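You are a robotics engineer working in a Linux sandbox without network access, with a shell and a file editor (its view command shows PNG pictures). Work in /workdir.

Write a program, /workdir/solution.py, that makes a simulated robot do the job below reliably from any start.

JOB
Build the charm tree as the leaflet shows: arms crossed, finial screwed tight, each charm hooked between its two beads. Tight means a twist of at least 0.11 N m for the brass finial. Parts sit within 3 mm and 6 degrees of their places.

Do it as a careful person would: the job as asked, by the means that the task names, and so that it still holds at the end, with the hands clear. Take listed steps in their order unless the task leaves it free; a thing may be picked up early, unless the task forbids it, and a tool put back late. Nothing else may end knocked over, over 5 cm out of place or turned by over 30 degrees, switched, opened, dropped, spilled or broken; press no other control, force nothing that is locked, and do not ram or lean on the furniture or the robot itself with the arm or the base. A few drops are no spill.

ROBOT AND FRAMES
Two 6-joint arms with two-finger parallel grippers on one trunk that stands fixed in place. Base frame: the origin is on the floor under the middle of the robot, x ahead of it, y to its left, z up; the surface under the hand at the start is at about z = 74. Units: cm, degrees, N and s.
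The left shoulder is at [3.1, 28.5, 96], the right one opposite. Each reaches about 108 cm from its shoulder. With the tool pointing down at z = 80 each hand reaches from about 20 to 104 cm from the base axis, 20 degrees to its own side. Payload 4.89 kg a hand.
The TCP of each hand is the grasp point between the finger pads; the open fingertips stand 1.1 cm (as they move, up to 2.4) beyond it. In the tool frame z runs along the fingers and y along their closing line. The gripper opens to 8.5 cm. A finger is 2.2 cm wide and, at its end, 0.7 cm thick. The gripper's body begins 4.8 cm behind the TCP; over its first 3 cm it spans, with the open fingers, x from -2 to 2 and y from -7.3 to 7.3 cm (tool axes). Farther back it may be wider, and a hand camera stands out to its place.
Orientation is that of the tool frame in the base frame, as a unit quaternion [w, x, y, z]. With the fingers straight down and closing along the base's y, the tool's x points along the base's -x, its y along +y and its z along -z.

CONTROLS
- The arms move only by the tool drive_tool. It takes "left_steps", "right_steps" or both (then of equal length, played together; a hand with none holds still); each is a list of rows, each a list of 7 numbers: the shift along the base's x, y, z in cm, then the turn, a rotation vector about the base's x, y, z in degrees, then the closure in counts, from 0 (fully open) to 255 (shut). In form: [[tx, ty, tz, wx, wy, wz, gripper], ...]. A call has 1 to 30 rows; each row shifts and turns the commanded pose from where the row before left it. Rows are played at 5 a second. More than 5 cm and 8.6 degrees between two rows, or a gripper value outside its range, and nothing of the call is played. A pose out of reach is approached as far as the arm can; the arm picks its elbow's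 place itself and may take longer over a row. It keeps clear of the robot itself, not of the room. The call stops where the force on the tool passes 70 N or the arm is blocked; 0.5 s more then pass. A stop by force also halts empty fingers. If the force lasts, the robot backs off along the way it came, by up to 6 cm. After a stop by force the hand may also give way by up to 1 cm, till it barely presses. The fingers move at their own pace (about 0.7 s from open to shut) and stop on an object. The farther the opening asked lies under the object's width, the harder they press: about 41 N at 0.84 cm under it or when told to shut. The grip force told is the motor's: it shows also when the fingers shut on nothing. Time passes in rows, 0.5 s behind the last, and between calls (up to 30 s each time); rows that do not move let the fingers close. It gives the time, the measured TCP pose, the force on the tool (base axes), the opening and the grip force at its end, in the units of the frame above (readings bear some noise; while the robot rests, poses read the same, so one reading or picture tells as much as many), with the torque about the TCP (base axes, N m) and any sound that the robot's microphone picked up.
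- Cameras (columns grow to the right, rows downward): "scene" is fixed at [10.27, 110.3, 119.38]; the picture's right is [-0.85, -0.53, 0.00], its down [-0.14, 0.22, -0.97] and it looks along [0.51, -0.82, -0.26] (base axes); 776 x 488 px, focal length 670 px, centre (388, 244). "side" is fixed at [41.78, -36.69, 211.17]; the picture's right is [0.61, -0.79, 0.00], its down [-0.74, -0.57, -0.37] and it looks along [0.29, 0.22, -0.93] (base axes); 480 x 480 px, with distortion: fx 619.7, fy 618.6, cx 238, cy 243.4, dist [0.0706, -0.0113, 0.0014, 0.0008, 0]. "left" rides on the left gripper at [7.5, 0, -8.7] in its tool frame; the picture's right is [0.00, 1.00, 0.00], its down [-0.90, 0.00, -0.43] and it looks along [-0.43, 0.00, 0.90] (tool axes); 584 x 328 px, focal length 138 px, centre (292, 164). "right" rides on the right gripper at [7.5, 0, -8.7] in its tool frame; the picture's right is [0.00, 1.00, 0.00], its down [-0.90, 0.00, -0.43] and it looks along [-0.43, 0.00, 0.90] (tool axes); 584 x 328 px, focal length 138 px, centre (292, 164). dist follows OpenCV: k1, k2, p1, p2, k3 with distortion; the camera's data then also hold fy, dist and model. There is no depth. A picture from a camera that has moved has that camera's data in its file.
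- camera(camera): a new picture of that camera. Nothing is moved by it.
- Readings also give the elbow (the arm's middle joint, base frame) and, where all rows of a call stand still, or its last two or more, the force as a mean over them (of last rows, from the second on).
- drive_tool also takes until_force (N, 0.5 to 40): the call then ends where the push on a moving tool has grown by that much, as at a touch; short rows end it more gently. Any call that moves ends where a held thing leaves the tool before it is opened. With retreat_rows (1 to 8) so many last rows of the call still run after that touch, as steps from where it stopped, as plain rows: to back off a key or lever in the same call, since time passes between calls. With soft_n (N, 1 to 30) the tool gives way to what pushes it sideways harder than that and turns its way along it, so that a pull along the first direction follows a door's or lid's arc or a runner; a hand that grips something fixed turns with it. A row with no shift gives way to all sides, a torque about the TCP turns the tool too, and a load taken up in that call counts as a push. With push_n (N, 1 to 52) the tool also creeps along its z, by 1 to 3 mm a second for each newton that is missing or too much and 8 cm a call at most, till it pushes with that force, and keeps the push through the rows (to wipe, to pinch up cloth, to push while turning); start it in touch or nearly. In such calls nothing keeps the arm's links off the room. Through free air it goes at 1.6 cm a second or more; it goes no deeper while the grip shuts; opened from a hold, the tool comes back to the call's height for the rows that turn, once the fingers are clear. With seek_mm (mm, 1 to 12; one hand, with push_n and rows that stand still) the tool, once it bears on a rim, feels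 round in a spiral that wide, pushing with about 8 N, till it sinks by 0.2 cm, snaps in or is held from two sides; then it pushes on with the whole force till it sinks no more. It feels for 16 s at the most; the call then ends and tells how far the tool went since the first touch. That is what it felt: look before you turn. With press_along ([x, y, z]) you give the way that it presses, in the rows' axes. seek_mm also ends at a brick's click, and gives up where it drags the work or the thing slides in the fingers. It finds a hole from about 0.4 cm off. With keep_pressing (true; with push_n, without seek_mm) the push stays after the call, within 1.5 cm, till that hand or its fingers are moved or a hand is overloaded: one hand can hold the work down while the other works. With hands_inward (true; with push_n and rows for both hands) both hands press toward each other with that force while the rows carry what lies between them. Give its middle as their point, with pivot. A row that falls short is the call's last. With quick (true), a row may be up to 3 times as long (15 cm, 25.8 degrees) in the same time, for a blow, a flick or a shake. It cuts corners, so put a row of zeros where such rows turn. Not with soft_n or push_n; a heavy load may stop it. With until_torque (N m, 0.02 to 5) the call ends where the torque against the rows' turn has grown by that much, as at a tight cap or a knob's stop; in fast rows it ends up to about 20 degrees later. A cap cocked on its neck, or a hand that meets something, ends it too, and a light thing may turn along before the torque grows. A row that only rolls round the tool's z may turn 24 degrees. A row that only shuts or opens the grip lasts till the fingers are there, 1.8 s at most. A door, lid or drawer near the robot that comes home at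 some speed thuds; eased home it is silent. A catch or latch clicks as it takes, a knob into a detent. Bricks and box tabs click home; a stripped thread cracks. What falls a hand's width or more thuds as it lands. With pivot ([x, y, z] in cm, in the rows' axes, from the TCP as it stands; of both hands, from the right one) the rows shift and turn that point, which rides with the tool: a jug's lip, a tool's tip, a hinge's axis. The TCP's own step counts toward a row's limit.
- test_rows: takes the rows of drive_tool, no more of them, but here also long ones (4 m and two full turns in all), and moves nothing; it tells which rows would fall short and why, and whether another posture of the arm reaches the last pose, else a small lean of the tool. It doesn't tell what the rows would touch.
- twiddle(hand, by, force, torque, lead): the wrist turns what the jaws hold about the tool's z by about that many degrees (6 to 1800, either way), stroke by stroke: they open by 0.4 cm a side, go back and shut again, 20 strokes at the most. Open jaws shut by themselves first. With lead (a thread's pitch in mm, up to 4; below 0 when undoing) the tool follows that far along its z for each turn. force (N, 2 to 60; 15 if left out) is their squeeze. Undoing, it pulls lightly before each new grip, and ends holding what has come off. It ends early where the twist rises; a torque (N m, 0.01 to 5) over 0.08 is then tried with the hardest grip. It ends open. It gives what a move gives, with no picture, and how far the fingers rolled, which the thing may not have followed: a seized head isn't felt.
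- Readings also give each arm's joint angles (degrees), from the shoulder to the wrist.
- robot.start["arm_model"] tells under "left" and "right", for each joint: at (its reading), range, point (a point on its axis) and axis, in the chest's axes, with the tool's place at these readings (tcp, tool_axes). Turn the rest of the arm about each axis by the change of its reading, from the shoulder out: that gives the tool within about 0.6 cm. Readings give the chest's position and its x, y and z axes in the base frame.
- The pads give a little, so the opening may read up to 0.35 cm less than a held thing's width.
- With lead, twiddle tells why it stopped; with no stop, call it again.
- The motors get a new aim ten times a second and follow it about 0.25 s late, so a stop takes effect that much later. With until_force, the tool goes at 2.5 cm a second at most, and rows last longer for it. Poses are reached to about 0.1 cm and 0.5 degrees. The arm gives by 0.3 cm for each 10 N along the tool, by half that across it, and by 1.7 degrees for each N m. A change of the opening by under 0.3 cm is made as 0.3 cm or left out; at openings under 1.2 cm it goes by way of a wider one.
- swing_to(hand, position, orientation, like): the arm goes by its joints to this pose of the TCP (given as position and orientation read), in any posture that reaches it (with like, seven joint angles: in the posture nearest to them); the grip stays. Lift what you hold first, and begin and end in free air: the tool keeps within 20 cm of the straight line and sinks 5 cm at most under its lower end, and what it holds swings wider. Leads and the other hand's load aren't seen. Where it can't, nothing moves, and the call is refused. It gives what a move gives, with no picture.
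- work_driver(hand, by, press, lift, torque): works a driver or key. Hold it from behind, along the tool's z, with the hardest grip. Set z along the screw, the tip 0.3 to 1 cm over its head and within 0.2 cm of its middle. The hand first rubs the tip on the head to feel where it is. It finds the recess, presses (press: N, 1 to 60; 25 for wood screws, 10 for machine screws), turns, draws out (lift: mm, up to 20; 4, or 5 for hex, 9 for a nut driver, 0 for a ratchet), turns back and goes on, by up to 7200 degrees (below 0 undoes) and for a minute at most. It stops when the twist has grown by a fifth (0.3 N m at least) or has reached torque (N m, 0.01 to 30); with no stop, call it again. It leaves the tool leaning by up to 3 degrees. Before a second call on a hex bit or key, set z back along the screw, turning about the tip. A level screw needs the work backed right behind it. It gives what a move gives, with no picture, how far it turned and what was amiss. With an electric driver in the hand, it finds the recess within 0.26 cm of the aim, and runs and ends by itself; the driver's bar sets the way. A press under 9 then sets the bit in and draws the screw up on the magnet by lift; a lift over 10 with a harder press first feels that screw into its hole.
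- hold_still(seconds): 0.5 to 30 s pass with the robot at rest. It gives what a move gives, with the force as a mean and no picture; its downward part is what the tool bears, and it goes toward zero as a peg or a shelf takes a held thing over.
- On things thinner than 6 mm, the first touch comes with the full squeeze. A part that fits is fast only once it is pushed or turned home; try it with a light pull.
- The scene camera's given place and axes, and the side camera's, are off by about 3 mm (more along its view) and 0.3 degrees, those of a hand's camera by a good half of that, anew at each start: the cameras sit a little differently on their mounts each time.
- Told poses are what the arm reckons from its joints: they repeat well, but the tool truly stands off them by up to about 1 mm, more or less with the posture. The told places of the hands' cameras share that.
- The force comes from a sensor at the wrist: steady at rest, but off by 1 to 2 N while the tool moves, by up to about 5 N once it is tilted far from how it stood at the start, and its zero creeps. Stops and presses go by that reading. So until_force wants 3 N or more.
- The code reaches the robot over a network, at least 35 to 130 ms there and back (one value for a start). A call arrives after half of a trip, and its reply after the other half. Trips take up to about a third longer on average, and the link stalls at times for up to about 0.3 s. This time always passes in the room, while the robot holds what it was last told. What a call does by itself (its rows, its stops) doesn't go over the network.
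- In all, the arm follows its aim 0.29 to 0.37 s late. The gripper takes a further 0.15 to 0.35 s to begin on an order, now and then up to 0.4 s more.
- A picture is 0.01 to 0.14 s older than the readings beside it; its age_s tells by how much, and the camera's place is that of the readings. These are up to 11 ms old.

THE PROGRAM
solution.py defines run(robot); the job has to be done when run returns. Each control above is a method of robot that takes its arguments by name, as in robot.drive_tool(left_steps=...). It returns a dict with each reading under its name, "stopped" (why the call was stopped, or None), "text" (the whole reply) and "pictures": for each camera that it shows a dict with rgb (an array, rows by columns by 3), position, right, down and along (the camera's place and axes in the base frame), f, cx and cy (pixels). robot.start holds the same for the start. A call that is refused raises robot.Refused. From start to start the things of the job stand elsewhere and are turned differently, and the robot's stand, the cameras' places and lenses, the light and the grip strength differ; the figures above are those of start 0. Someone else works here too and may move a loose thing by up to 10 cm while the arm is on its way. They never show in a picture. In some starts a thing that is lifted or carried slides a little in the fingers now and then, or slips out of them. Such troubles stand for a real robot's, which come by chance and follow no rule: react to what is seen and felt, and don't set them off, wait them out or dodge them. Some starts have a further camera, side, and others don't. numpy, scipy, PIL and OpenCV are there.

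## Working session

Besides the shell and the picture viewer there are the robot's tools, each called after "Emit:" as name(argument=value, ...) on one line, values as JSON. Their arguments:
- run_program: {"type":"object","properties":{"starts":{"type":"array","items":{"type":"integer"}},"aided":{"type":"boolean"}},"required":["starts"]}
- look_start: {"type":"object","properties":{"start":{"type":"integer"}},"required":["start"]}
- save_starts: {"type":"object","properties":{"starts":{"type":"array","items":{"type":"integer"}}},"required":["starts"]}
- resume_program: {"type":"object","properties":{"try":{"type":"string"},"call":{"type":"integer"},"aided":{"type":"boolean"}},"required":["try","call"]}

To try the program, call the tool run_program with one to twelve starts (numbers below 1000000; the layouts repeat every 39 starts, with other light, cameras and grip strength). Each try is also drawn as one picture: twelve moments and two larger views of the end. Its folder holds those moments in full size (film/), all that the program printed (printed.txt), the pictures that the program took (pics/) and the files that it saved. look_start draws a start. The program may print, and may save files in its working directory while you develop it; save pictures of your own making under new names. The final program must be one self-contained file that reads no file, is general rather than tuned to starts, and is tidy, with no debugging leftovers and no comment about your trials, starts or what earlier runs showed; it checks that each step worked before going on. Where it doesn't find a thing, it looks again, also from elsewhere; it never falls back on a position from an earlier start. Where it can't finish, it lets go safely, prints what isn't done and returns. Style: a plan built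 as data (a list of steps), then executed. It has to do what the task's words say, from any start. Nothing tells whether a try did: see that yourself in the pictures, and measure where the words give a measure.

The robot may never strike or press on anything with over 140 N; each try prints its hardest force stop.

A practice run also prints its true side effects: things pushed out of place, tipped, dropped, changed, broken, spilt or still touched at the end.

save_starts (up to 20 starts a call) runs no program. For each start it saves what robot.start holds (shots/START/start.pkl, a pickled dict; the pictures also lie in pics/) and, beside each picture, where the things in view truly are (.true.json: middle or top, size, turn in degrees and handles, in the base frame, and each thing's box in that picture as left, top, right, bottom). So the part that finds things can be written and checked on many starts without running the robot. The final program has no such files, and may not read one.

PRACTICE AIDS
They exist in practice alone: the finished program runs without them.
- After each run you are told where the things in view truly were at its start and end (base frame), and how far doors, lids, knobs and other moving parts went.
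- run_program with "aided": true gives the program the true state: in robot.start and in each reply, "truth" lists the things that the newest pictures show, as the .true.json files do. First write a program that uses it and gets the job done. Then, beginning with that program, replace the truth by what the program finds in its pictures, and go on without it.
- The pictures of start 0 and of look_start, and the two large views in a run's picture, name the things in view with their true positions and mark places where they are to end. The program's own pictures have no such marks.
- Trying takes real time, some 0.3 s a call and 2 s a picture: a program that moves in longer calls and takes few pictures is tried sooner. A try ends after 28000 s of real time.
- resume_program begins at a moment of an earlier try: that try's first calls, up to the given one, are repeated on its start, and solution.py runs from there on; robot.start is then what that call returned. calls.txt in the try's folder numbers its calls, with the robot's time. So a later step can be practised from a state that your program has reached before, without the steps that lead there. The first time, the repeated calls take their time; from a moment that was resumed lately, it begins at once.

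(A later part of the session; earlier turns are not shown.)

View /workdir/runs/033_start5010/film.png

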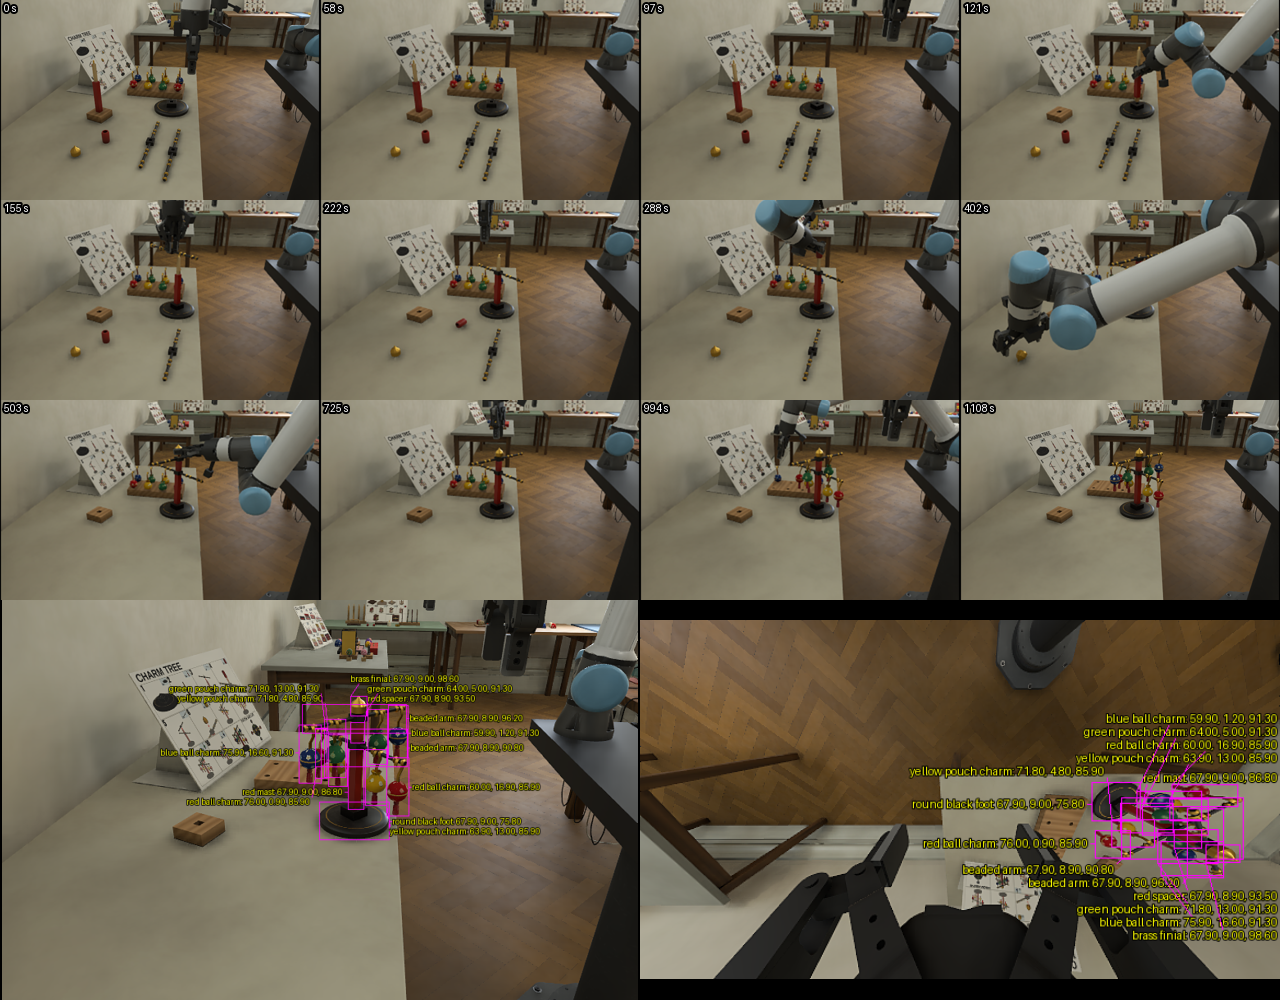

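```bash
cd /workdir && sed -n 420,900p solution.py
```

```text
    def reaches(self, poses):
        return not np.isnan(self.joints(poses)).any()

    @staticmethod
    def plane(swing):
        zero = np.zeros_like(swing)
        return np.c_[np.cos(swing), np.sin(swing), zero], np.c_[-np.sin(swing), np.cos(swing), zero]

    def shape(self, angles):
        """For each row of joint angles, the tool pose and balls that cover the links, shoulder first."""
        swing, lift, elbow, wrist, bend, roll = np.radians(np.reshape(angles, (-1, 6))).T
        ahead, aside = self.plane(-swing)

        def way(pitch):
            return ahead * np.sin(pitch)[:, None] + np.outer(np.cos(pitch), (0, 0, 1))

        pitch = lift + elbow - wrist + np.pi / 2
        link = way(pitch)
        z = way(pitch + np.pi / 2) * np.sin(bend)[:, None] - aside * np.cos(bend)[:, None]
        x = np.cross(z, link) * np.sin(roll)[:, None] - link * np.cos(roll)[:, None]
        knee = SHOULDER + UPPER_ARM * way(lift)
        first = knee + FOREARM * way(lift + elbow)
        second = first - SIDESTEP * aside
        centre = second + WRIST * link
        poses = np.tile(np.eye(4), (len(z), 1, 1))
        poses[:, :3] = np.stack([x, np.cross(z, x), z, centre + TOOL * z], axis=2)
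        links = [(SHOULDER - SIDESTEP * aside, knee - SIDESTEP * aside, 6.5, 6), (knee, first, 5.5, 8),
                 (first + 2 * aside, second, 5.0, 4), (second - 2 * link, centre + 2 * link, 5.0, 4),
                 (centre - 2 * z, centre + (TOOL - 12.5) * z, 4.2, 5)]
        balls = np.hstack([np.insert(np.linspace(a, b, count, axis=1), 3, radius, axis=2)
                           for a, b, radius, count in links])
        return self.mirror @ poses @ self.mirror, balls @ self.mirror

    def balls(self, pose):
        """The whole arm with its gripper, as something for the other arm to keep clear of."""
        tool = np.array([(0, 0, -2, 7.0), (0, 0, -8, 8.5), (8, 0, -10, 4.5)])
        links = np.nan_to_num(self.shape(self.joints(pose, 12))[1][0])
        return np.vstack([links + (0, 0, 0, 2.0), np.c_[place(pose, tool[:, :3]), tool[:, 3]]])

    def room(self, angles, width, obstacles, edge, load=None):
        """The spare room at each row of joint angles; under 0, something would be touched.

        The table begins at x = edge. A load is given as balls in the tool's frame.
        """
        poses, links = self.shape(angles)
        boxes = gripper_boxes(width)
        low, high, need = boxes[:, 0:6:2], boxes[:, 1:6:2], boxes[:, 6]
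        corners = np.array([list(product(b[0:2], (-b[3], b[3]), b[4:6])) for b in boxes])
        heights = np.einsum('nk,bck->nbc', poses[:, 2, :3], corners).min(2) + poses[:, 2, 3:] - TABLE
        spare = np.minimum((heights[:, 2:] - 1.0).min(1), 12 * heights[:, :2].min(1))
        beside = np.maximum(edge - links[..., 0], 0)
        spare = np.minimum(spare, (np.hypot(beside, np.maximum(links[..., 2] - TABLE, 0)) - links[..., 3]).min(1) - 1.5)
        for k, (pose, link) in enumerate(zip(poses, links)):
            local = (np.vstack([obstacles, link[:14]])[:, :3] - pose[:3, 3]) @ pose[:3, :3]
            radii = np.r_[obstacles[:, 3], link[:14, 3] + 1.5]
            near = norm(local - (0, 0, -6), axis=1) < radii + 15
            if near.any():
                points = local[near, None]
                points[..., 1] = abs(points[..., 1])
                outside = norm(np.maximum(np.maximum(low - points, points - high), 0), axis=2)
                spare[k] = min(spare[k], (outside - radii[near, None] - need).min())
            spare[k] = min(spare[k], apart(link[6:], obstacles) - 1.0)
            if load is not None:
                carried = np.c_[place(pose, load[:, :3]), load[:, 3]]
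                spare[k] = min(spare[k], apart(carried, obstacles), 1.0 + (carried[:, 2] - carried[:, 3]).min() - TABLE)
        return spare

    def waypoints(self, start, goal, ends, scattered):
        """Postures to go by: over and behind both ends, on a grid between them, and some scattered near them."""
        poses = [shift(z=up) @ pose @ shift(z=-back) for pose in (start, goal)
                 for up, back in product((0, 3, 6, 10, 14, 19, 25), (0, 5)) if up or back]
        way = goal[:2, 3] - start[:2, 3]
        low, high = sorted((start[1, 3], goal[1, 3]))
        for x, y, z in product(range(50, 100, 8), np.arange(low - 16, high + 17, 8), range(90, 120, 8)):
            share = np.clip(((x, y) - start[:2, 3]) @ way / (way @ way + 1), 0, 1)
            poses.append(self.shape(ends[0] + share * (ends[1] - ends[0]))[0][0])
            poses[-1][:3, 3] = x, y, z
        steps = np.random.default_rng(0).normal(0, 1, (scattered, 6)) * (7, 7, 6, 10, 10, 15) + (0, 0, 2, 0, 0, 0)
        poses += [stepped(pose, step) for pose in (start, goal) for step in steps]
        angles = self.joints(poses)
        return angles[~np.isnan(angles[:, 0])]

    def route(self, start, goal, width, obstacles, edge, load=None, scattered=0):
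        """A short, clear way from start to goal, as legs of tool poses; None if there is none.

        It keeps a wide berth where it can, and a load over the table. Legs are checked only once
        the shortest way leads through them.
        """
        ends = self.joints([start, goal], 12)
        if np.isnan(ends).any():
            return None
        at_ends = self.room(ends, width, obstacles, edge, load)

        def penalties(angles):
            places = self.shape(angles)[0][:, :3, 3]
            far = cdist(places, [start[:3, 3], goal[:3, 3]])
            wanted = np.minimum((at_ends - 0.25 + 0.15 * far).min(1), WIDE_BERTH)
            needed = np.minimum((at_ends - 0.25 + 0.03 * far).min(1), NARROW_BERTH)
            spare = self.room(angles, width, obstacles, edge, load)
            overhang = np.maximum(edge + 6 - places[:, 0], 0) * (load is not None)
            return np.where(spare < needed, np.inf, 4 * np.maximum(wanted - spare, 0) + overhang)

        def leg(a, b):
            return np.linspace(stops[a], stops[b], int(lengths[a, b] / 1.2) + 2)

        stops = self.waypoints(start, goal, ends, scattered)
        stops = np.vstack([ends, stops[np.isfinite(penalties(stops))]])
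        lengths = cdist(stops * JOINT_TRAVEL, stops * JOINT_TRAVEL)
        costs, checked, best, best_cost = lengths + 5, set(), None, np.inf
        for effort in range(1500):
            (_, least, *_), before = dijkstra(costs, indices=0, return_predecessors=True)
            if least + effort / 8 >= best_cost:
                break
            path = [1]
            while path[0]:
                path.insert(0, before[path[0]])
            pairs = list(zip(path, path[1:]))
            for pair in set(pairs) - checked:
                costs[pair] += penalties(leg(*pair)).sum()
            checked.update(pairs)
            if sum(costs[pair] for pair in pairs) < best_cost:
                best, best_cost = pairs, sum(costs[pair] for pair in pairs)
        if best:
            return [self.shape(leg(*pair))[0] for pair in best]
        return None if scattered else self.route(start, goal, width, obstacles, edge, load, 200)


def apart(a, b):
    """The least distance between two sets of balls."""
    return (cdist(a[:, :3], b[:, :3]) - a[:, 3:] - b[:, 3]).min()


ARMS = {hand: Arm(hand) for hand in HANDS}


# ---------------------------------------------------------------------------------------------------
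# The bench: what stands where, and the choice of grips and of the tree's site
# ---------------------------------------------------------------------------------------------------

Transfer = namedtuple('Transfer', 'cost hand thing grip goal')

BULKY = ('foot', 'mast block', 'charm block')
OPEN_TO_TAKE, OPEN_TO_LEAVE = 2.0, 1.2
BACK_OFF, LIFT = 6.0, 3.2
TREE_HEIGHT = 26.5
HELD_LEEWAY = 0.25
FLIPPED, NO_WAY = 12.0, 30.0


def strain(hand, poses, width, obstacles, edge, leeway=0.0):
    """How awkward a short run of tool poses is: 0 when easy, infinite when it cannot be done."""
    angles = ARMS[hand].joints(poses)
    if np.isnan(angles).any() or abs(np.diff(angles, axis=0)).max(initial=0) > 45:
        return np.inf
    spare = ARMS[hand].room(angles, width, obstacles, edge).min()
    if spare < -leeway:
        return np.inf
    margin = np.minimum(angles - JOINT_LOW, JOINT_HIGH - angles).min(0)
    tightness = np.maximum(0, 1 - margin / JOINT_EASE)
    return 1.5 * max(0, 1 - spare) + 12 * max(0, 0.25 - spare) + 3 * tightness @ tightness


def gripping(thing, grip):
    """The tool's pose to take a thing; one taken askew turns square as the fingers shut."""
    return thing.pose @ turn(z=grip.askew) @ grip.pose


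def way_in(pose):
    return [pose @ shift(z=-back) for back in (BACK_OFF, BACK_OFF / 2, 0)]


def sinking(*heights):
    """A way down onto a goal, as shifts in the base frame."""
    return [shift(z=height) for height in heights]


def on_way(goal, offset):
    """A goal shifted by an offset, whose z is upward and whose x and y go with the goal's heading."""
    level = turn(z=heading(goal))
    return shift(*place(level, offset[:3, 3])) @ goal


SETTING = sinking(1.5, 0.6, 0)


class Bench:
    """The things seen on the table, the x of its near edge and the y of its ends."""

    def __init__(self, things=(), edge=50.0, ends=(-90.0, 90.0)):
        self.things, self.edge, self.ends = list(things), edge, ends

    def all(self, kind):
        return [thing for thing in self.things if thing.kind == kind]

    def loose(self, kind):
        return [thing for thing in self.all(kind) if thing.seat is None]

    def tree(self):
        return [thing for thing in self.things if thing.seat is not None]

    def missing(self):
        """The kind of each thing that should be there and is not."""
        return [kind for kind, count in STOCK.items() for _ in range(count - len(self.all(kind)))]

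    def balls(self, without=()):
        return np.vstack([thing.balls() for thing in self.things if thing not in without] + [(0, 0, 0, 0)])

    def lift(self, thing):
        """How far to lift a thing at first: less than usual where a charm hangs over it."""
        hanging = self.balls([each for each in self.things if each.seat is None or not each.kind.endswith('charm')])
        return next((up for up in (LIFT, 2.4, 1.7) if apart(thing.balls() + (0, 0, up, 0), hanging) > 0.6), 1.0)

    def taking(self, hand, thing, grip):
        """The strain of reaching for a thing and lifting it."""
        pose = gripping(thing, grip)
        poses = way_in(pose) + [shift(z=self.lift(thing)) @ pose]
        return strain(hand, poses, grip.width + OPEN_TO_TAKE, self.balls(), self.edge)

    def leaving(self, hand, thing, grip, goal, way, leeway):
        """The strain of bringing a thing along a way to a goal, letting go and backing off."""
        course = [on_way(goal, offset) for offset in way]
        poses, others = [pose @ grip.pose for pose in course], self.balls([thing])
        cost = strain(hand, poses[:-1], grip.width, others, self.edge, leeway)
        if cost < np.inf:
            cost = max(cost, strain(hand, way_in(poses[-1]), grip.width + OPEN_TO_LEAVE,
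                                    np.vstack([others, thing.balls(course[-1])]), self.edge, leeway))
            loose = self.balls([thing] + self.tree())
            if min(apart(thing.balls(pose), loose) for pose in course) < 0.4:
                return np.inf
        return cost

    def transfers(self, thing, goals, way, rescue=False, held=None):
        """The ways to bring a thing to one of the goals, given as (pose, cost); the easiest first.

        Each is judged by its joint travel first, and more closely only once it heads the queue. A part
        that is held already may use up a little of the margin kept round the gripper.
        """
        grips = [held.grip] if held else [*thing.model.grips, *(thing.rescues() if rescue else [])]
        arrivals = np.array([on_way(goal, way[0]) for goal, _ in goals])
        queue, taking = [], {}
        for hand, grip in product([held.hand] if held else HANDS, grips if goals else []):
            start = ARMS[hand].joints(gripping(thing, grip), 12 if held else 0)
            if not np.isnan(start).any():
                ends = ARMS[hand].joints(arrivals @ grip.pose)
                costs = (norm((ends - start) * JOINT_TRAVEL, axis=1) + 0.15 * abs(ends[:, 5])) / 100 + grip.cost
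                for k in np.flatnonzero(np.isfinite(costs)):
                    queue.append((costs[k] + goals[k][1], len(queue), bool(held), hand, thing, grip, goals[k][0]))
        heapq.heapify(queue)
        while queue:
            cost, number, stage, *choice = heapq.heappop(queue)
            key = choice[0], id(choice[2])
            if stage == 2:
                yield Transfer(cost, *choice)
                continue
            if stage == 0 and key not in taking:
                taking[key] = self.taking(*choice[:3])
            cost += self.leaving(*choice, way, HELD_LEEWAY if held else 0) if stage else taking[key]
            if cost < np.inf:
                heapq.heappush(queue, (cost, number, stage + 1, *choice))

    def lined_up(self, steps, site):
        """The loose parts for the first of the steps, in the order that suits the later steps of its kind too."""
        def effort(thing, step):
            transfers = self.transfers(thing, goals_for(step, site), step.way)
            return next((transfer.cost for transfer in transfers), NO_WAY)

        things, alike = self.loose(steps[0].kind), [step for step in steps if step.kind == steps[0].kind]
        if len(things) < 2:
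            return things
        return min(permutations(things), key=lambda order: sum(map(effort, order, alike)))

    def free_spots(self, radius, without, liking, count, keep_off=np.zeros((0, 4))):
        """Up to count well-spread (cost, x, y) with room for a disc, the best liked first."""
        others = np.vstack([self.balls(without), keep_off])
        spots, chosen = [], []
        for x, y in product(np.arange(self.edge + radius + 2, self.edge + 33, 1.5), np.arange(-48, 48, 1.5)):
            room = (norm(others[:, :2] - (x, y), axis=1) - others[:, 3]).min() - radius
            if room > 1.0:
                spots.append((liking(x, y) + 2 * max(0, 1 - room / 5), x, y))
        for cost, x, y in sorted(spots):
            if len(chosen) < count and all(np.hypot(x - u, y - v) > 4 for _, u, v in chosen):
                chosen.append((cost, x, y))
        return chosen

    def in_the_way(self, site):
        """The small loose parts that stand on a site for the tree, or too close to it."""
        return [thing for thing in self.loose('spacer') + self.loose('finial') if gap(thing.pose, site) < 10.5]

    def neighbours(self, thing):
        """The loose parts that may keep the fingers from a thing, the nearest first."""
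        gaps = {each: apart(each.balls(), thing.balls()) for each in self.things
                if each is not thing and each.seat is None and each.kind not in BULKY}
        return sorted((each for each in gaps if gaps[each] < 4), key=gaps.get)

    def resting_places(self, thing, site):
        """Goals on the bare table for a part, to either side of the tree's site.

        As a last resort, one that has fallen is only moved to open ground, and stays the way up that it is.
        """
        stands = [(stand, 0.3 * rank) for rank, stand in enumerate(thing.model.stands)]
        if lean(thing.pose) > 30:
            attitude = shift(*-thing.middle()) @ thing.pose
            balls = thing.balls(attitude)
            stands.append((shift(z=(balls[:, 3] - balls[:, 2]).max()) @ attitude, 8))
        keep_off = np.array([(*site[:3, 3], 13.0)])
        others, goals = np.vstack([self.balls([thing]), keep_off]), []
        spots = [spot for side in (-22, 22) for spot in self.free_spots(
            4, [thing], lambda x, y: np.hypot(max(x - 68, 0), 0.5 * (y - side)) / 10, 4, keep_off)]
        for (cost, x, y), yaw, (stand, penalty) in product(set(spots), range(0, 360, 30), stands):
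            goal = shift(x, y, TABLE) @ turn(z=yaw) @ stand
            balls = thing.balls(goal)
            if apart(balls, others) > 1.5 and balls[:, 0].min() > self.edge + 2:
                goals.append((goal, cost + penalty))
        return goals

    def stopovers(self, thing, site, goals, way):
        """The few resting places that a part can be brought to, and taken from again to one of the goals."""
        good, tried = [], []
        for transfer in self.transfers(thing, self.resting_places(thing, site), SETTING, rescue=True):
            if len(good) == 6 or len(tried) == 60:
                break
            if not any(transfer.goal is goal for goal, _ in tried):
                tried.append((transfer.goal, 0))
                rested = Thing(thing.kind, transfer.goal)
                rested.settle(np.inf)
                bench = Bench([rested if each is thing else each for each in self.things], self.edge)
                good += [(transfer.goal, onward.cost) for onward in islice(bench.transfers(rested, goals, way), 1)]
        return good or tried[:6]

    def rehearse(self, steps, site, limit):
        """What all the steps would cost with the tree at a site; infinite from the limit on."""
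        bench = Bench([Thing(thing.kind, thing.pose) for thing in self.things], self.edge, self.ends)

        def move(thing, goals, way, seat=None):
            for transfer in bench.transfers(thing, goals, way):
                thing.pose, thing.seat = transfer.goal, seat
                return transfer.cost
            return NO_WAY

        from_above = way_in(shift(*site[:2, 3], TABLE + TREE_HEIGHT) @ DOWN)
        total = 0 if any(ARMS[hand].reaches(from_above) for hand in HANDS) else NO_WAY
        total += sum(2 + move(thing, bench.resting_places(thing, site), SETTING) for thing in bench.in_the_way(site))
        for k, step in enumerate(steps):
            if step.kind:
                for thing in bench.lined_up(steps[k:], site)[:1]:
                    total += move(thing, goals_for(step, site), step.way, step.seat)
            elif step.seat is not None:
                for thing in bench.all(step.on):
                    thing.pose = site @ step.seat
            if total >= limit:
                return np.inf
        return total

    def choose_site(self, steps):
        """Where, and how turned, the foot should stand: well in from the table's edge, with reach to spare."""
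        foot, inward = self.all('foot')[0], min(self.edge + 16, 76)

        def liking(x, y):
            here = shift(x, y, TABLE)
            return np.hypot(x - inward, 0.7 * y) / 4 + 2 * len(self.in_the_way(here)) + gap(here, foot.pose) / 30

        best, best_cost = None, 150
        small = self.loose('spacer') + self.loose('finial')
        for rank, (_, x, y) in enumerate(self.free_spots(7.2, [foot] + small, liking, 14)):
            for yaw in (-45, -90, 135, 90, 45, 0) if rank < 5 or best_cost > 45 else ():
                site = shift(x, y, TABLE) @ turn(z=yaw)
                crowding = 3 * max(0, 1 - apart(foot.balls(site), self.balls([foot] + self.in_the_way(site))) / 5)
                cost = crowding + max((inward - x) / 3, x - inward - 2, 0)
                rehearsal = self.rehearse(steps, site, best_cost - cost)
                if rehearsal < np.inf:
                    rehearsal = (rehearsal + self.rehearse(steps, shift(x=1) @ site, 150)) / 2
                cost += rehearsal
                if cost < best_cost:
                    best, best_cost = site, cost
        return best

    def close_lookouts(self, thing, count=3):
        """Hands and poses from which to see a thing from close by and from sides well apart."""
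        point, others = thing.middle(), self.balls([thing])
        obstacles = np.vstack([others, thing.balls() + (0, 0, 0, 1.5), (*point, 6.5 if 'charm' in thing.kind else 3.5)])
        options, chosen = [], []
        for hand, yaw, tilt, back in product(HANDS, range(0, 360, 24), (-25, 0, 25, 50, 70), (6, 10, 15, 21)):
            pose = shift(*point) @ turn(z=yaw) @ turn(y=-tilt) @ DOWN @ shift(z=-back)
            sight = place(pose, CAMERA) - point
            sight /= norm(sight)
            cost = strain(hand, [pose], WIDE_OPEN, obstacles, self.edge) + back / 5
            if cost < np.inf:
                hidden = apart(chain(point + 3 * sight, point + 14 * sight, 0.8), others) < 0
                options.append((cost + 4 * hidden + 4 * max(0, 0.55 - sight[2]), hand, pose, sight))
        while options and len(chosen) < count:
            chosen.append(min(options, key=lambda option: option[0] + sum(
                0.5 * (option[1] != hand) + max(0, 55 - angle(option[3], sight)) / 8 for _, hand, _, sight in chosen)))
        return [(hand, pose) for _, hand, pose, _ in chosen]


def goals_for(step, site):
    """The poses, with their costs, in which a step's part may sit on a tree at a site.

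    A hook faces as in the leaflet, and the other way only where that is out of reach.
    """
    if step.kind.endswith('charm'):
        return [(site @ step.seat, 0), (site @ step.seat @ turn(z=180), FLIPPED)]
    return [(site @ step.seat @ turn(z=yaw), 0) for yaw in MODELS[step.kind].turns]


# ---------------------------------------------------------------------------------------------------
# Pictures, and the fitting of models to them
# ---------------------------------------------------------------------------------------------------

Shape = namedtuple('Shape', 'thing colour flat corners pixels')
Edges = namedtuple('Edges', 'view points normals targets weights')

GAMMA = 2.2
SWELLING = 0.4

# A colour is a set of ramps over log(red / green), log(blue / green) and log(brightness), with the
# table's colour as white: (weights of the three, where the ramp is 0, where it is 1).
COLOURS = {
    'dark': [((0, 0, 1), -0.15, -0.7), ((1, 0, 0), 0.3, 0.15), ((1, 0, 0), -0.35, -0.2), ((0, 1, 0), -0.45, -0.2),
             ((0, 1, 0), 0.4, 0.25)],
    'red': [((1, 0.4, 0), 0.17, 0.45)],
    'green': [((1, 0, 0), -0.06, -0.22), ((0, 1, 0), 0.0, -0.12)],
    'blue': [((-1, 1, 0), 0.15, 0.35), ((0, 1, 0), 0.05, 0.2)],
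    'yellow': [((1, 1, 0), -0.12, -0.4), ((1, 0, 0), -0.08, 0.04), ((0, 0, 1), -1.0, -0.6)],
    'gold': [((1.2, 1, 0), -0.02, -0.18), ((1, 0, 0), -0.08, 0.03), ((0, 0, 1), -1.5, -1.0)],
    'wood': [((0, 1, 0), -0.06, -0.2), ((1, 0, 0), 0.03, 0.1), ((1, 0, 0), 0.42, 0.3), ((1.2, 1, 0), -0.32, -0.18)],
    'table': [((1, 0, 0), 0.12, 0.06), ((0, 1, 0), -0.16, -0.08), ((0, 0, 1), -0.6, -0.35)],
}


def camera_pose(picture):
    pose = np.eye(4)
    pose[:3] = np.c_[picture['right'], picture['down'], picture['along'], picture['position']]
    return pose


def sample(image, pixels):
    """An image's values at an array of pixels; 0 outside it."""
    grid = np.reshape(pixels, (-1, np.shape(pixels)[-2], 2)).astype(np.float32)
    return cv2.remap(image, grid, None, cv2.INTER_LINEAR).reshape(np.shape(pixels)[:-1] + image.shape[2:])


def table_grid(xs, ys, z=TABLE):
    return np.dstack([*np.meshgrid(xs, ys, indexing='ij'), np.full((len(xs), len(ys)), z)])


class View:
    """A hand camera's picture, with the tool's pose and opening when it was taken."""

    def __init__(self, picture, tool, width):
        self.picture, self.tool, self.width = picture, tool, width
        self.camera, self.size = camera_pose(picture), picture['rgb'].shape[:2]
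        self.light = cv2.GaussianBlur(picture['rgb'].astype(np.float32) ** GAMMA, (3, 3), 0.5)
        self.rgb, self.maps = self.light ** (1 / GAMMA), {}

    def correct(self, white, offset):
        """Take out the camera's colour cast, and its offset (in the tool's axes) from its told place."""
        self.rgb, self.light, self.maps = self.rgb / np.float32(white), self.light / np.float32(white) ** GAMMA, {}
        self.camera[:3, 3] += self.tool[:3, :3] @ offset
        return self

    def likeness(self, colour):
        """For each pixel, from 0 to 1, how much it looks like a colour."""
        if colour not in self.maps:
            logs = np.log(self.rgb + 0.03)
            features = np.dstack([logs[..., 0] - logs[..., 1], logs[..., 2] - logs[..., 1], logs.max(2)])
            ramps = [(features @ np.float32(weights) - zero) / (one - zero) for weights, zero, one in COLOURS[colour]]
            self.maps[colour] = np.clip(np.min(ramps, axis=0), 0, 1)
        return self.maps[colour]

    def project(self, points):
        """Pixels and depths of points in the base frame."""
        local = (points - self.camera[:3, 3]) @ self.camera[:3, :3]
        centre = self.picture['cx'] - 0.5, self.picture['cy'] - 0.5
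        return self.picture['f'] * local[..., :2] / np.maximum(local[..., 2:], 0.3) + centre, local[..., 2]

    def outline(self, thing, solid, points):
        pixels, depths = self.project(points)
        if depths.min() < 0.5 or (pixels.max(0) < 0).any() or (pixels.min(0) > self.size[::-1]).any():
            return None
        hull = cv2.convexHull(pixels.astype(np.float32), returnPoints=False)[:, 0]
```

```bash
cd /workdir && sed -n 900,1420p solution.py
```

```text
        hull = cv2.convexHull(pixels.astype(np.float32), returnPoints=False)[:, 0]
        return Shape(thing, solid.colour, solid.flat, points[hull], pixels[hull])

    def near(self, group, things):
        """The group, and those other things that may overlap it in this picture."""
        def bounds(thing):
            balls = thing.balls()
            pixels, depths = self.project(balls[:, :3])
            radii = 3 + 2 * self.picture['f'] * balls[:, 3:] / np.maximum(depths[:, None], 2)
            return np.r_[(pixels - radii).min(0), -(pixels + radii).max(0)]

        own = np.min([bounds(thing) for thing in group], axis=0)
        return group + [thing for thing in things if thing not in group and (bounds(thing) + np.roll(own, 2) < 0).all()]

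    def draw(self, things):
        """The outlines of all solids from back to front, and an image of which of them each pixel shows."""
        layers = []
        for thing in things:
            covers = np.vstack([cover.balls() for cover in things if cover is not thing] + [(0, 0, 0, 0)])
            for solid in thing.model.solids:
                points = place(thing.pose, solid.points)
                middle = points.mean(0)
                if solid.flat:
                    layers.append((0, points[:, 2].max(), thing, solid, points))
                elif thing.kind != 'mast' or apart(np.array([(*middle, 0)]), covers) > 0:
                    between = abs((points - self.tool[:3, 3]) @ self.tool[:3, 1]).max() < self.width / 2 + 0.6
                    layers.append((3 if between else 1, -norm(middle - self.camera[:3, 3]), thing, solid, points))
        for index, limits in enumerate(gripper_boxes(self.width)[:5]):
            for side in (-1, 1):
                solid = box('dark', limits[0:2], side * limits[2:4], limits[4:6])
                layers.append((2 if index < 3 else 4, 0, None, solid, place(self.tool, solid.points)))
        shapes = [self.outline(*layer[2:]) for layer in sorted(layers, key=lambda layer: layer[:2])]
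        shapes = [shape for shape in shapes if shape]
        shown = np.full(self.size, -1, np.int16)
        for index, shape in enumerate(shapes):
            cv2.fillConvexPoly(shown, np.round(shape.pixels * 16).astype(np.int32), index, shift=4)
        return shapes, shown

    def rim(self, shape):
        """Points along a shape's outline that lie in the picture, with their pixels and outward normals."""
        sides = np.roll(shape.pixels, -1, axis=0) - shape.pixels
        lengths = norm(sides, axis=1) + 1e-9
        ends = np.cumsum(lengths)
        at = np.arange(0.5, ends[-1], 1.5)
        side = np.searchsorted(ends, at)
        share = 1 - (ends[side] - at) / lengths[side]
        points = shape.corners[side] + share[:, None] * (np.roll(shape.corners, -1, axis=0) - shape.corners)[side]
        normals = (sides / lengths[:, None])[side][:, ::-1] * (1, -1)
        pixels = self.project(points)[0]
        inside = ((pixels > 4) & (pixels < np.subtract(self.size[::-1], 5))).all(1)
        return points[inside], pixels[inside], normals[inside]

    def find_edges(self, colour, points, pixels, normals, reach):
        """Where, along each normal and within reach, the colour gives way to something else."""
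        steps = np.arange(-reach - 1.5, reach + 1.6, 0.5)
        probes = pixels[:, None] + normals[:, None] * steps[:, None]
        light, like = sample(self.light, probes), sample(self.likeness(colour), probes)
        slope = norm(light[:, 2:] - light[:, :-2], axis=2)
        score = slope[:, 2:-2] / (0.12 + np.maximum(light[:, :-6], light[:, 6:]).max(2))
        score *= np.clip(like[:, :-6] - like[:, 6:], 0, 1) * np.exp(-0.5 * (steps[3:-3] / reach) ** 2)
        around = score.argmax(1)[:, None] + np.arange(5)
        peak = np.take_along_axis(slope, around, 1)
        peak = np.maximum(peak - 0.6 * peak.max(1, keepdims=True), 0) + 1e-9
        found = (steps[1:-1][around] * peak).sum(1) / peak.sum(1)
        return Edges(self, points, normals, pixels + normals * found[:, None], np.minimum(score.max(1) / 0.08, 1))

    def edges(self, group, things, reach):
        """The edges found for the visible outlines of a group of things."""
        shapes, shown = self.draw(self.near(group, things))
        colours = np.array([shape.colour for shape in shapes] + ['table'])
        rims = {}
        for index, shape in enumerate(shapes):
            if shape.thing in group:
                points, pixels, normals = self.rim(shape)
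                inner, outer = (shown[tuple(np.round(pixels + out * normals).astype(int).T[::-1])]
                                for out in (-0.7, 1.8))
                clear = (inner <= index) & (outer < index) & (colours[outer] != shape.colour)
                if clear.any():
                    rims.setdefault(shape.colour, []).append((points[clear], pixels[clear], normals[clear]))
        return [self.find_edges(colour, *map(np.vstack, zip(*parts)), reach) for colour, parts in rims.items()]

    def filling(self, things):
        """For each thing, the number of pixels it should fill, and how many of them have its colour."""
        shapes, shown = self.draw(things)
        seen = shown >= 0
        counts = np.bincount(shown[seen], minlength=len(shapes))
        sums = {colour: np.bincount(shown[seen], self.likeness(colour)[seen], len(shapes))
                for colour in {shape.colour for shape in shapes}}
        totals = {thing: np.zeros(2) for thing in things}
        for index, shape in enumerate(shapes):
            if shape.thing:
                totals[shape.thing] += counts[index], sums[shape.colour][index]
        return totals


def misses(edges, pose=np.eye(4)):
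    """By how many pixels the outline, moved by a pose, falls short of the edges found."""
    return ((edges.targets - edges.view.project(place(pose, edges.points))[0]) * edges.normals).sum(1)


def best_move(found, frame, spread, so_far, scale, focus=None):
    """The small move (shift and turn in a frame) that brings outlines onto their edges.

    spread is how far each of the six may be expected to go, so_far how far they have gone.
    Each colour may look up to about SWELLING pixels fatter or thinner than it is, which says nothing
    of its distance. Edges near the focus, if there is one, count the most.
    """
    def moved(move):
        return frame @ stepped(np.eye(4), move) @ inv(frame)

    free = np.flatnonzero(spread)
    start = np.concatenate([misses(edges) for edges in found])
    slopes = np.array([start - np.concatenate([misses(edges, moved(unit * 0.01)) for edges in found])
                       for unit in np.eye(6)[free]]).T / 0.01
    weights = np.concatenate([edges.weights for edges in found])
    if focus is not None:
        weights = weights / (1 + (norm(np.vstack([edges.points for edges in found]) - focus, axis=1) / 7) ** 2)
    swelling = np.repeat(np.eye(len(found)), [len(edges.points) for edges in found], axis=0)
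    slopes = np.c_[slopes, swelling]
    prior = 1 / np.square(np.r_[np.take(spread, free), np.full(len(found), SWELLING)])
    solution, gone = np.zeros(len(prior)), np.r_[so_far[free], np.zeros(len(found))]
    for _ in range(6):
        trusted = slopes.T * weights / (1 + ((start - slopes @ solution) / scale) ** 2)
        solution = np.linalg.solve(trusted @ slopes + np.diag(prior), trusted @ start - prior * gone)
    move = np.zeros(6)
    move[free] = solution[:len(free)]
    return move, moved(move)


def fit(group, views, things, spread, frame=None, focus=None, reaches=(6, 3, 2, 1.5)):
    """Move a group of things as one until its outlines lie on the edges in the views."""
    frame = shift(*group[0].pose[:3, 3]) if frame is None else frame
    so_far = np.zeros(6)
    for reach in reaches:
        found = [edges for view in views for edges in view.edges(group, things, reach)]
        if not found:
            return
        move, pose = best_move(found, frame, spread, so_far, reach / 3, focus)
        so_far, frame = so_far + move, shift(*(place(pose, frame[:3, 3]) - frame[:3, 3])) @ frame
        for thing in group:
            thing.pose = pose @ thing.pose


def match(group, views, things):
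    """From 0 to 1, how well a group's colours and outline agree with the views; None if it is hidden."""
    filled, outlined = np.zeros(2), np.zeros(2)
    for view in views:
        totals = view.filling(view.near(group, things))
        filled += sum(totals[thing] for thing in group)
        for edges in view.edges(group, things, 2):
            outlined += len(edges.points), (edges.weights * np.exp(-0.5 * (misses(edges) / 0.9) ** 2)).sum()
    if filled[0] < 15 or outlined[0] < 6:
        return None
    return filled[1] / filled[0] * outlined[1] / outlined[0]


def table_white(views):
    """The table's colour in the raw pictures of one camera."""
    grid = table_grid(np.arange(70, 100), np.arange(-40, 41))
    colours = []
    for view in views:
        pixels = view.project(grid)[0]
        colours.append(sample(view.rgb, pixels)[sample(np.float32(view.draw([])[1] < 0), pixels) > 0.99])
    colours = np.vstack(colours)
    return np.median(colours[colours[:, 2] > np.percentile(colours[:, 2], 25)], axis=0)


def mount_offset(views):
    """How far a camera truly sits from its told place, by where it sees the tips of its own fingers."""
    offset = np.zeros(3)
    for reach in (6, 3, 2, 2):
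        found = []
        for view, side in product(views, (-1, 1)):
            face, tip = side * view.width / 2, fingertip(view.width)
            pad = box('dark', 1.1, (face, face + side * 0.6), (tip - 3.6, tip))
            points, pixels, normals = view.rim(view.outline(None, pad, place(view.tool, pad.points - offset)))
            local = place(inv(view.tool), points) + offset
            bare = (local[:, 2] > tip - 0.6) | ((local[:, 0] < 0) & (local[:, 2] > tip - 3.0))
            edges = view.find_edges('dark', points[bare], pixels[bare], normals[bare], reach)
            found.append(edges._replace(view=views[0], points=place(views[0].camera @ inv(view.camera), edges.points)))
        offset -= best_move(found, views[0].tool, (0.3, 0.3, 0.3, 0, 0, 0), np.r_[-offset, 0, 0, 0], reach / 3)[0][:3]
    return offset


# ---------------------------------------------------------------------------------------------------
# Finding things on the table
# ---------------------------------------------------------------------------------------------------

CELL = 0.5
ON_TABLE = (1.0, 1.0, 0, 0, 0, 6)
AS_A_TREE = (0.4, 0.4, 0, 0.15, 0.15, 1.0)
LEAST_MATCH = {'foot': 0.35, 'mast': 0.3, 'arm': 0.22, 'spacer': 0.22, 'finial': 0.25, 'mast block': 0.4,
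               'charm block': 0.4, 'yellow charm': 0.2, 'red charm': 0.13, 'green charm': 0.13, 'blue charm': 0.05}
SPINS = {'mast': [turn(z=yaw) for yaw in range(0, 90, 15)],
         'arm': [shift(z=0.7) @ turn(x=roll) @ shift(z=-0.7) for roll in range(0, 180, 20)]}


def evidence(views, clear, colour, points):
    """How much the views in which points are in the clear agree that they have a colour."""
    total, weight = 0, 0.4
    for view, mask in zip(views, clear):
        pixels, depths = view.project(points)
        seen = sample(mask, pixels) * (depths > 1)
        total, weight = total + seen * sample(view.likeness(colour), pixels), weight + seen
    return total / weight


def unexplained(view, things, colour):
    """A mask of where something else of a colour could be seen, beside the things already known."""
    shapes, shown = view.draw(things)
    taken = np.array([not shape.flat or shape.colour == colour for shape in shapes] + [False])
    return 1 - cv2.dilate(np.float32(taken[shown]), np.ones((3, 3)))


def table_span(views):
    """The x at which the table begins, and the y of the two ends of that edge."""
    xs, ys = np.arange(40, 100, CELL), np.arange(-90, 90, CELL)
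    top = evidence(views, [unexplained(view, [], 'table') for view in views], 'table', table_grid(xs, ys))
    across = np.percentile(top[:, abs(ys) < 40], 70, axis=1)
    near = np.argmax(np.cumsum(across.max() / 2 - across))
    contrast = top[near + 2:near + 8].max(0) - top[max(near - 6, 0):near + 1].min(0)
    sums = np.cumsum(contrast - contrast.max() / 3)
    return xs[near] + CELL / 2, (ys[ys < 0][sums[ys < 0].argmin()], ys[ys > 0][sums[ys > 0].argmax()])


def guesses(kind, rest, views, bench, count):
    """The likeliest poses of a thing in one way of resting, by the colours at its marks."""
    marks = MODELS[kind].marks
    xs, ys = np.arange(bench.edge, bench.edge + 62, CELL), np.arange(bench.ends[0] + 3, bench.ends[1] - 3, CELL)
    clear = {colour: [unexplained(view, bench.things, colour) for view in views] for colour in dict(marks)}
    maps, scores = {}, []
    for yaw in rest.yaws:
        score = 0
        for colour, point in marks:
            x, y, z = np.round(place(turn(z=yaw) @ rest.pose, point) / CELL).astype(int)
            if (colour, z) not in maps:
                grid = table_grid(xs, ys, TABLE + z * CELL)
                maps[colour, z] = np.pad(evidence(views, clear[colour], colour, grid), 30)
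            score = score + maps[colour, z][30 + x:, 30 + y:][:len(xs), :len(ys)]
        scores.append(cv2.GaussianBlur(score / len(marks), (0, 0), 0.8))
    best, found = np.max(scores, axis=0), []
    while len(found) < count and best.max() > max(0.15, 0.5 * np.max(scores)):
        i, k = np.unravel_index(best.argmax(), best.shape)
        yaw = rest.yaws[np.argmax([score[i, k] for score in scores])]
        found.append(shift(xs[i], ys[k], TABLE) @ turn(z=yaw) @ rest.pose)
        best[max(i - 5, 0):i + 6, max(k - 5, 0):k + 6] = 0
    return found


def suspects(kind, rests, views, bench, count=4):
    """What may be a thing of a kind that the bench does not know yet, as (match, thing), the likeliest first."""
    found = []
    for rest in rests:
        for pose in guesses(kind, rest, views, bench, count):
            thing = Thing(kind, pose)
            fit([thing], views, bench.things, ON_TABLE, shift(*thing.middle()), reaches=(4, 2))
            found.append((match([thing], views, bench.things) or 0, thing))
    return sorted(found, key=lambda option: -option[0])


def find(kind, views, bench):
    """A thing of a kind, standing in its usual way, that the bench does not know yet; or None."""
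    found = suspects(kind, MODELS[kind].rests[:1], views, bench)
    return next((thing for agreement, thing in found if agreement > LEAST_MATCH[kind]), None)


def agrees(thing, views, things):
    """Whether the views leave it open that a thing is where it is thought to be."""
    agreement = match([thing], views, things)
    return agreement is None or agreement > LEAST_MATCH[thing.kind]


def still_built(tree, views, bench):
    """Those parts of the tree that the views show, wherever it stands now.

    Of the stacked parts, only those above the highest one that is seen can have come off.
    """
    def stand(frame):
        for thing in tree:
            thing.pose = frame @ thing.seat
        return match(tree, views, []) or 0

    foot, frame = find('foot', views, bench), tree[0].pose @ inv(tree[0].seat)
    if foot and len(tree) > 1 and gap(foot.pose, frame) > 0.8:
        frame = shift(*foot.pose[:3, 3]) @ turn(z=heading(frame))
        stand(frame @ turn(z=max(range(-45, 46, 3), key=lambda yaw: stand(frame @ turn(z=yaw)) - abs(yaw) / 1000)))
    fit(tree, views, tree, AS_A_TREE)
    charms = [thing for thing in tree if thing.kind.endswith('charm')]
    stack = sorted(set(tree) - set(charms), key=lambda thing: thing.seat[2, 3])
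    while stack and not agrees(stack[-1], views, tree):
        stack.pop()
    return stack + [thing for thing in charms if agrees(thing, views, tree)]


def skin(model):
    """For each colour of a model, points just under its surface."""
    points = {}
    for solid in model.solids:
        inward = solid.points.mean(0) - solid.points
        inward *= np.minimum(0.25 / norm(inward, axis=1, keepdims=True), 1)
        points.setdefault(solid.colour, []).extend(solid.points + inward)
    return {colour: np.random.default_rng(0).permutation(found)[:24] for colour, found in points.items()}


def likely_poses(thing, views, things, count=6):
    """Poses, any way up and near its present place, in which a thing's colours lie on those in the views.

    A crowd of random poses climbs toward agreement by ever smaller steps, and is thinned on the way.
    """
    marks, middle = skin(thing.model), thing.model.middle
    clear = {colour: [unexplained(view, things, colour) for view in views] for colour in marks}

    def scores(places, turns):
        total = 0
        for colour, points in marks.items():
            points = places[:, None] + (points - middle) @ turns.as_matrix().transpose(0, 2, 1)
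            total += np.sqrt(0.05 + (evidence(views, clear[colour], colour, points) * (points[..., 2] > TABLE)).mean(1))
        return total

    random, crowd = np.random.default_rng(0), 3000
    places = thing.middle() + random.normal(0, 1.0, (crowd, 3))
    turns, best = Rotation.random(crowd, random), np.zeros(crowd)
    turning = 1.2 / max(norm(points - middle, axis=1).max() for points in marks.values())
    for size in np.geomspace(1.0, 0.08, 90):
        tried = places + random.normal(0, 0.5 * size, places.shape)
        turned = turns * Rotation.from_rotvec(random.normal(0, size, places.shape) * (turning, turning, 0.8))
        score = scores(tried, turned)
        better = score > best
        places[better], turns[better], best[better] = tried[better], turned[better], score[better]
        order = np.argsort(-best)[:max(len(best) * 19 // 20, 200)]
        places, turns, best = places[order], turns[order], best[order]
    poses = []
    for where, rotation in zip(places, turns.as_matrix()):
        pose = shift(*where)
        pose[:3, :3] = rotation
        if len(poses) < count and all(thing.unlikeness(pose @ shift(*-middle), known) > 0.5 for known in poses):
            poses.append(pose @ shift(*-middle))
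    return poses


def find_any_way_up(thing, views, things):
    """Give a thing the pose that agrees best with close views of it; gives how well that is.

    A long part's turn about its own axis shows little, so several such turns are tried at the end.
    """
    def best_of(poses):
        tried = []
        for thing.pose in poses:
            fit([thing], views, others, (0.5, 0.5, 0.5, 8, 8, 8), shift(*thing.middle()), reaches=(4, 3, 2, 1.5))
            tried.append((match([thing], views, others) or 0, thing.pose))
        agreement, thing.pose = max(tried, key=lambda option: option[0])
        return agreement

    others = [each for each in things if each is not thing]
    best_of([thing.pose] + likely_poses(thing, views, others))
    return best_of([thing.pose @ spin for spin in SPINS.get(thing.kind, [np.eye(4)])])


def square_up(foot, views):
    """Turn the foot's pose so that its socket's rim and hole lie where the shading changes."""
    def contrast(pose):
        total = 0
        for view, yaw, (half, across) in product(views, range(0, 360, 90), ((2.0, 0.35), (0.73, 0.3))):
            pairs = [[(half + side * across, y, 3.6) for y in np.linspace(-0.8, 0.8, 9) * half] for side in (-1, 1)]
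            inner, outer = sample(view.rgb, view.project(place(pose @ turn(z=yaw), pairs))[0])[..., 1]
            total += np.sqrt(abs(inner - outer) + 0.01).sum()
        return total

    foot.pose = max((foot.pose @ turn(z=yaw) for yaw in range(-44, 46, 2)), key=contrast)


def hook_showing(charms, views, things):
    """How well the hooks of some charms lie on what looks like gold."""
    total = 0
    for view in views:
        shapes, shown = view.draw(view.near(charms, things))
        hooks = np.array([shape.thing in charms and shape.colour == 'gold' for shape in shapes] + [False])
        total += (view.likeness('gold')[hooks[shown]] - 0.3).sum()
    return total


def face_hooks(charms, yaws, views, things):
    """Give standing charms the one heading, of those offered, in which their hooks show best."""
    def face(yaw):
        for charm in charms:
            charm.pose = shift(*charm.pose[:3, 3]) @ turn(z=yaw)
        return hook_showing(charms, views, things)

    face(max(yaws, key=face))


def take_stock(views, bench):
    """Find, in views of the whole table, every thing that the bench does not know yet."""
    new = []
    for kind in bench.missing():
        thing = find(kind, views, bench)
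        if thing:
            bench.things.append(thing)
            new.append(thing)
    for mast, block in product(bench.loose('mast'), bench.all('mast block')):
        if gap(mast.pose, block.pose) < 2:
            mast.pose = shift(*mast.pose[:3, 3]) @ turn(z=heading(block.pose))
    charms = [thing for thing in new if thing.kind.endswith('charm')]
    if charms:
        yaws = [heading(block.pose) + yaw for block in bench.all('charm block') for yaw in range(0, 360, 90)]
        face_hooks(charms, yaws or range(0, 360, 15), views, bench.things)
    for thing in new:
        fit([thing], views, bench.things, (0.5, 0.5, 0, 0, 0, 0.5), reaches=(2, 1.5))
        if thing.kind == 'foot':
            square_up(thing, views)


# ---------------------------------------------------------------------------------------------------
# Moving and looking
# ---------------------------------------------------------------------------------------------------

Hold = namedtuple('Hold', 'hand thing grip seen')

WIDTH_PER_COUNT, SHUT = 0.0335, 255
TOUCH, BUMP = 4.0, 8.0
PARKED = {'left': shift(52, 44, 113) @ DOWN, 'right': shift(52, -44, 113) @ DOWN}
LOOKOUTS = [('right', 71, -24, 110, 0), ('right', 91, -16, 108, 15), ('left', 71, 32, 110, 0),
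            ('left', 93, 34, 108, 20), ('left', 91, 12, 108, 20), ('left', 72, 6, 110, 0)]
FURTHER_LOOKOUTS = [('left', 82, 20, 108, 5), ('left', 84, 52, 108, 5), ('left', 63, 18, 108, -10),
                    ('right', 78, -6, 109, 5), ('right', 84, -42, 108, 5), ('right', 63, -12, 108, -10)]


class Hands:
    """The robot's two hands and their cameras, with the bench that they must keep clear of."""

    def __init__(self, robot):
        self.robot, self.readings = robot, dict(robot.start)
        self.closure = dict.fromkeys(HANDS, 0)
        self.bench, self.held, self.lenses = Bench(), None, {}

    def tool(self, hand):
        w, x, y, z = self.readings[hand + '_orientation']
        pose = shift(*self.readings[hand + '_position'])
        pose[:3, :3] = Rotation.from_quat([x, y, z, w]).as_matrix()
        return pose

    def width(self, hand):
        return self.readings[hand + '_grip_width']

    def holds(self, hand):
        return self.held is not None and self.held.hand == hand

    def note(self, reply):
        """Keep a reply's readings; gives why the call was stopped, if it was."""
        self.readings.update(reply)
        if self.held:
            self.held.thing.pose = self.tool(self.held.hand) @ inv(self.held.grip.pose)
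        return reply['stopped']

    def play(self, hand, poses, pause=1, **guard):
        """Drive a hand from where it truly stands through poses; gives why it stopped early, if it did."""
        poses = [self.tool(hand), *poses]
        steps = [step_between(a, b) for a, b in zip(poses, poses[1:])] + [np.zeros(6)] * pause
        rows = [[*map(float, step), self.closure[hand]] for step in steps]
        for first in range(0, len(rows), 30):
            stopped = self.note(self.robot.drive_tool(**{hand + '_steps': rows[first:first + 30]}, **guard))
            if stopped and self.held and 'left the tool' in stopped:
                raise Setback(f'the {self.held.thing.kind} has slipped out')
            if stopped:
                return stopped
        return None

    def slide(self, hand, pose, stride=1.5, **guard):
        """A short straight move."""
        return self.play(hand, line(self.tool(hand), pose, stride), **guard)

    def open(self, hand, width=WIDE_OPEN):
        if self.holds(hand):
            self.held = None
        closure = int(np.clip((WIDE_OPEN - width) / WIDTH_PER_COUNT, 0, SHUT))
        if closure != self.closure[hand]:
            self.closure[hand] = closure
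            self.play(hand, [], pause=4)

    def shut(self, hand):
        self.closure[hand] = SHUT
        self.play(hand, [], pause=5)

    def guarded(self, hand, pose):
        """A short straight move in which nothing should be met."""
        if self.slide(hand, pose, 0.5, until_force=BUMP):
            raise Setback(f'the {hand} hand met something')

    def way(self, hand, start, goal, beside, hold=None):
        """A clear way for a hand, empty or with a hold, while the other hand stands at beside."""
        obstacles = np.vstack([self.bench.balls([hold.thing] if hold else []), ARMS[other(hand)].balls(beside)])
        if hold:
            load = hold.thing.balls(inv(hold.grip.pose))
            return ARMS[hand].route(start, goal, hold.grip.width, obstacles, self.bench.edge, load)
        return ARMS[hand].route(start, goal, self.width(hand), obstacles, self.bench.edge)

    def travel_to(self, hand, goal):
        """Bring a hand to a pose by a clear way, with a halt at each corner so that none is cut."""
        legs = self.way(hand, self.tool(hand), goal, self.tool(other(hand)), self.held if self.holds(hand) else None)
        if legs is None:
            raise Setback(f'the {hand} hand has no clear way')
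        poses = [self.tool(hand)]
        for leg in legs:
            for pose, following in zip(leg, leg[1:]):
                step = step_between(poses[-1], following)
                if norm(step[:3]) > 3.6 or norm(step[3:]) > 8.0:
                    poses += line(poses[-1], pose, 4.5, 8.4)
            if gap(poses[-1], leg[-1]) > 0.01 or leg is legs[-1]:
                poses += line(poses[-1], leg[-1], 4.5, 8.4) + [leg[-1]]
        stopped = self.play(hand, poses[1:], pause=0)
        if stopped or gap(self.tool(hand), goal) > 1.0:
            raise Setback(f'the {hand} hand did not arrive ({stopped or "out of reach"})')

    def park(self, hand):
        if gap(self.tool(hand), PARKED[hand]) > 2:
            self.travel_to(hand, PARKED[hand])

    def go(self, hand, goal):
        self.park(other(hand))
        self.travel_to(hand, goal)
```

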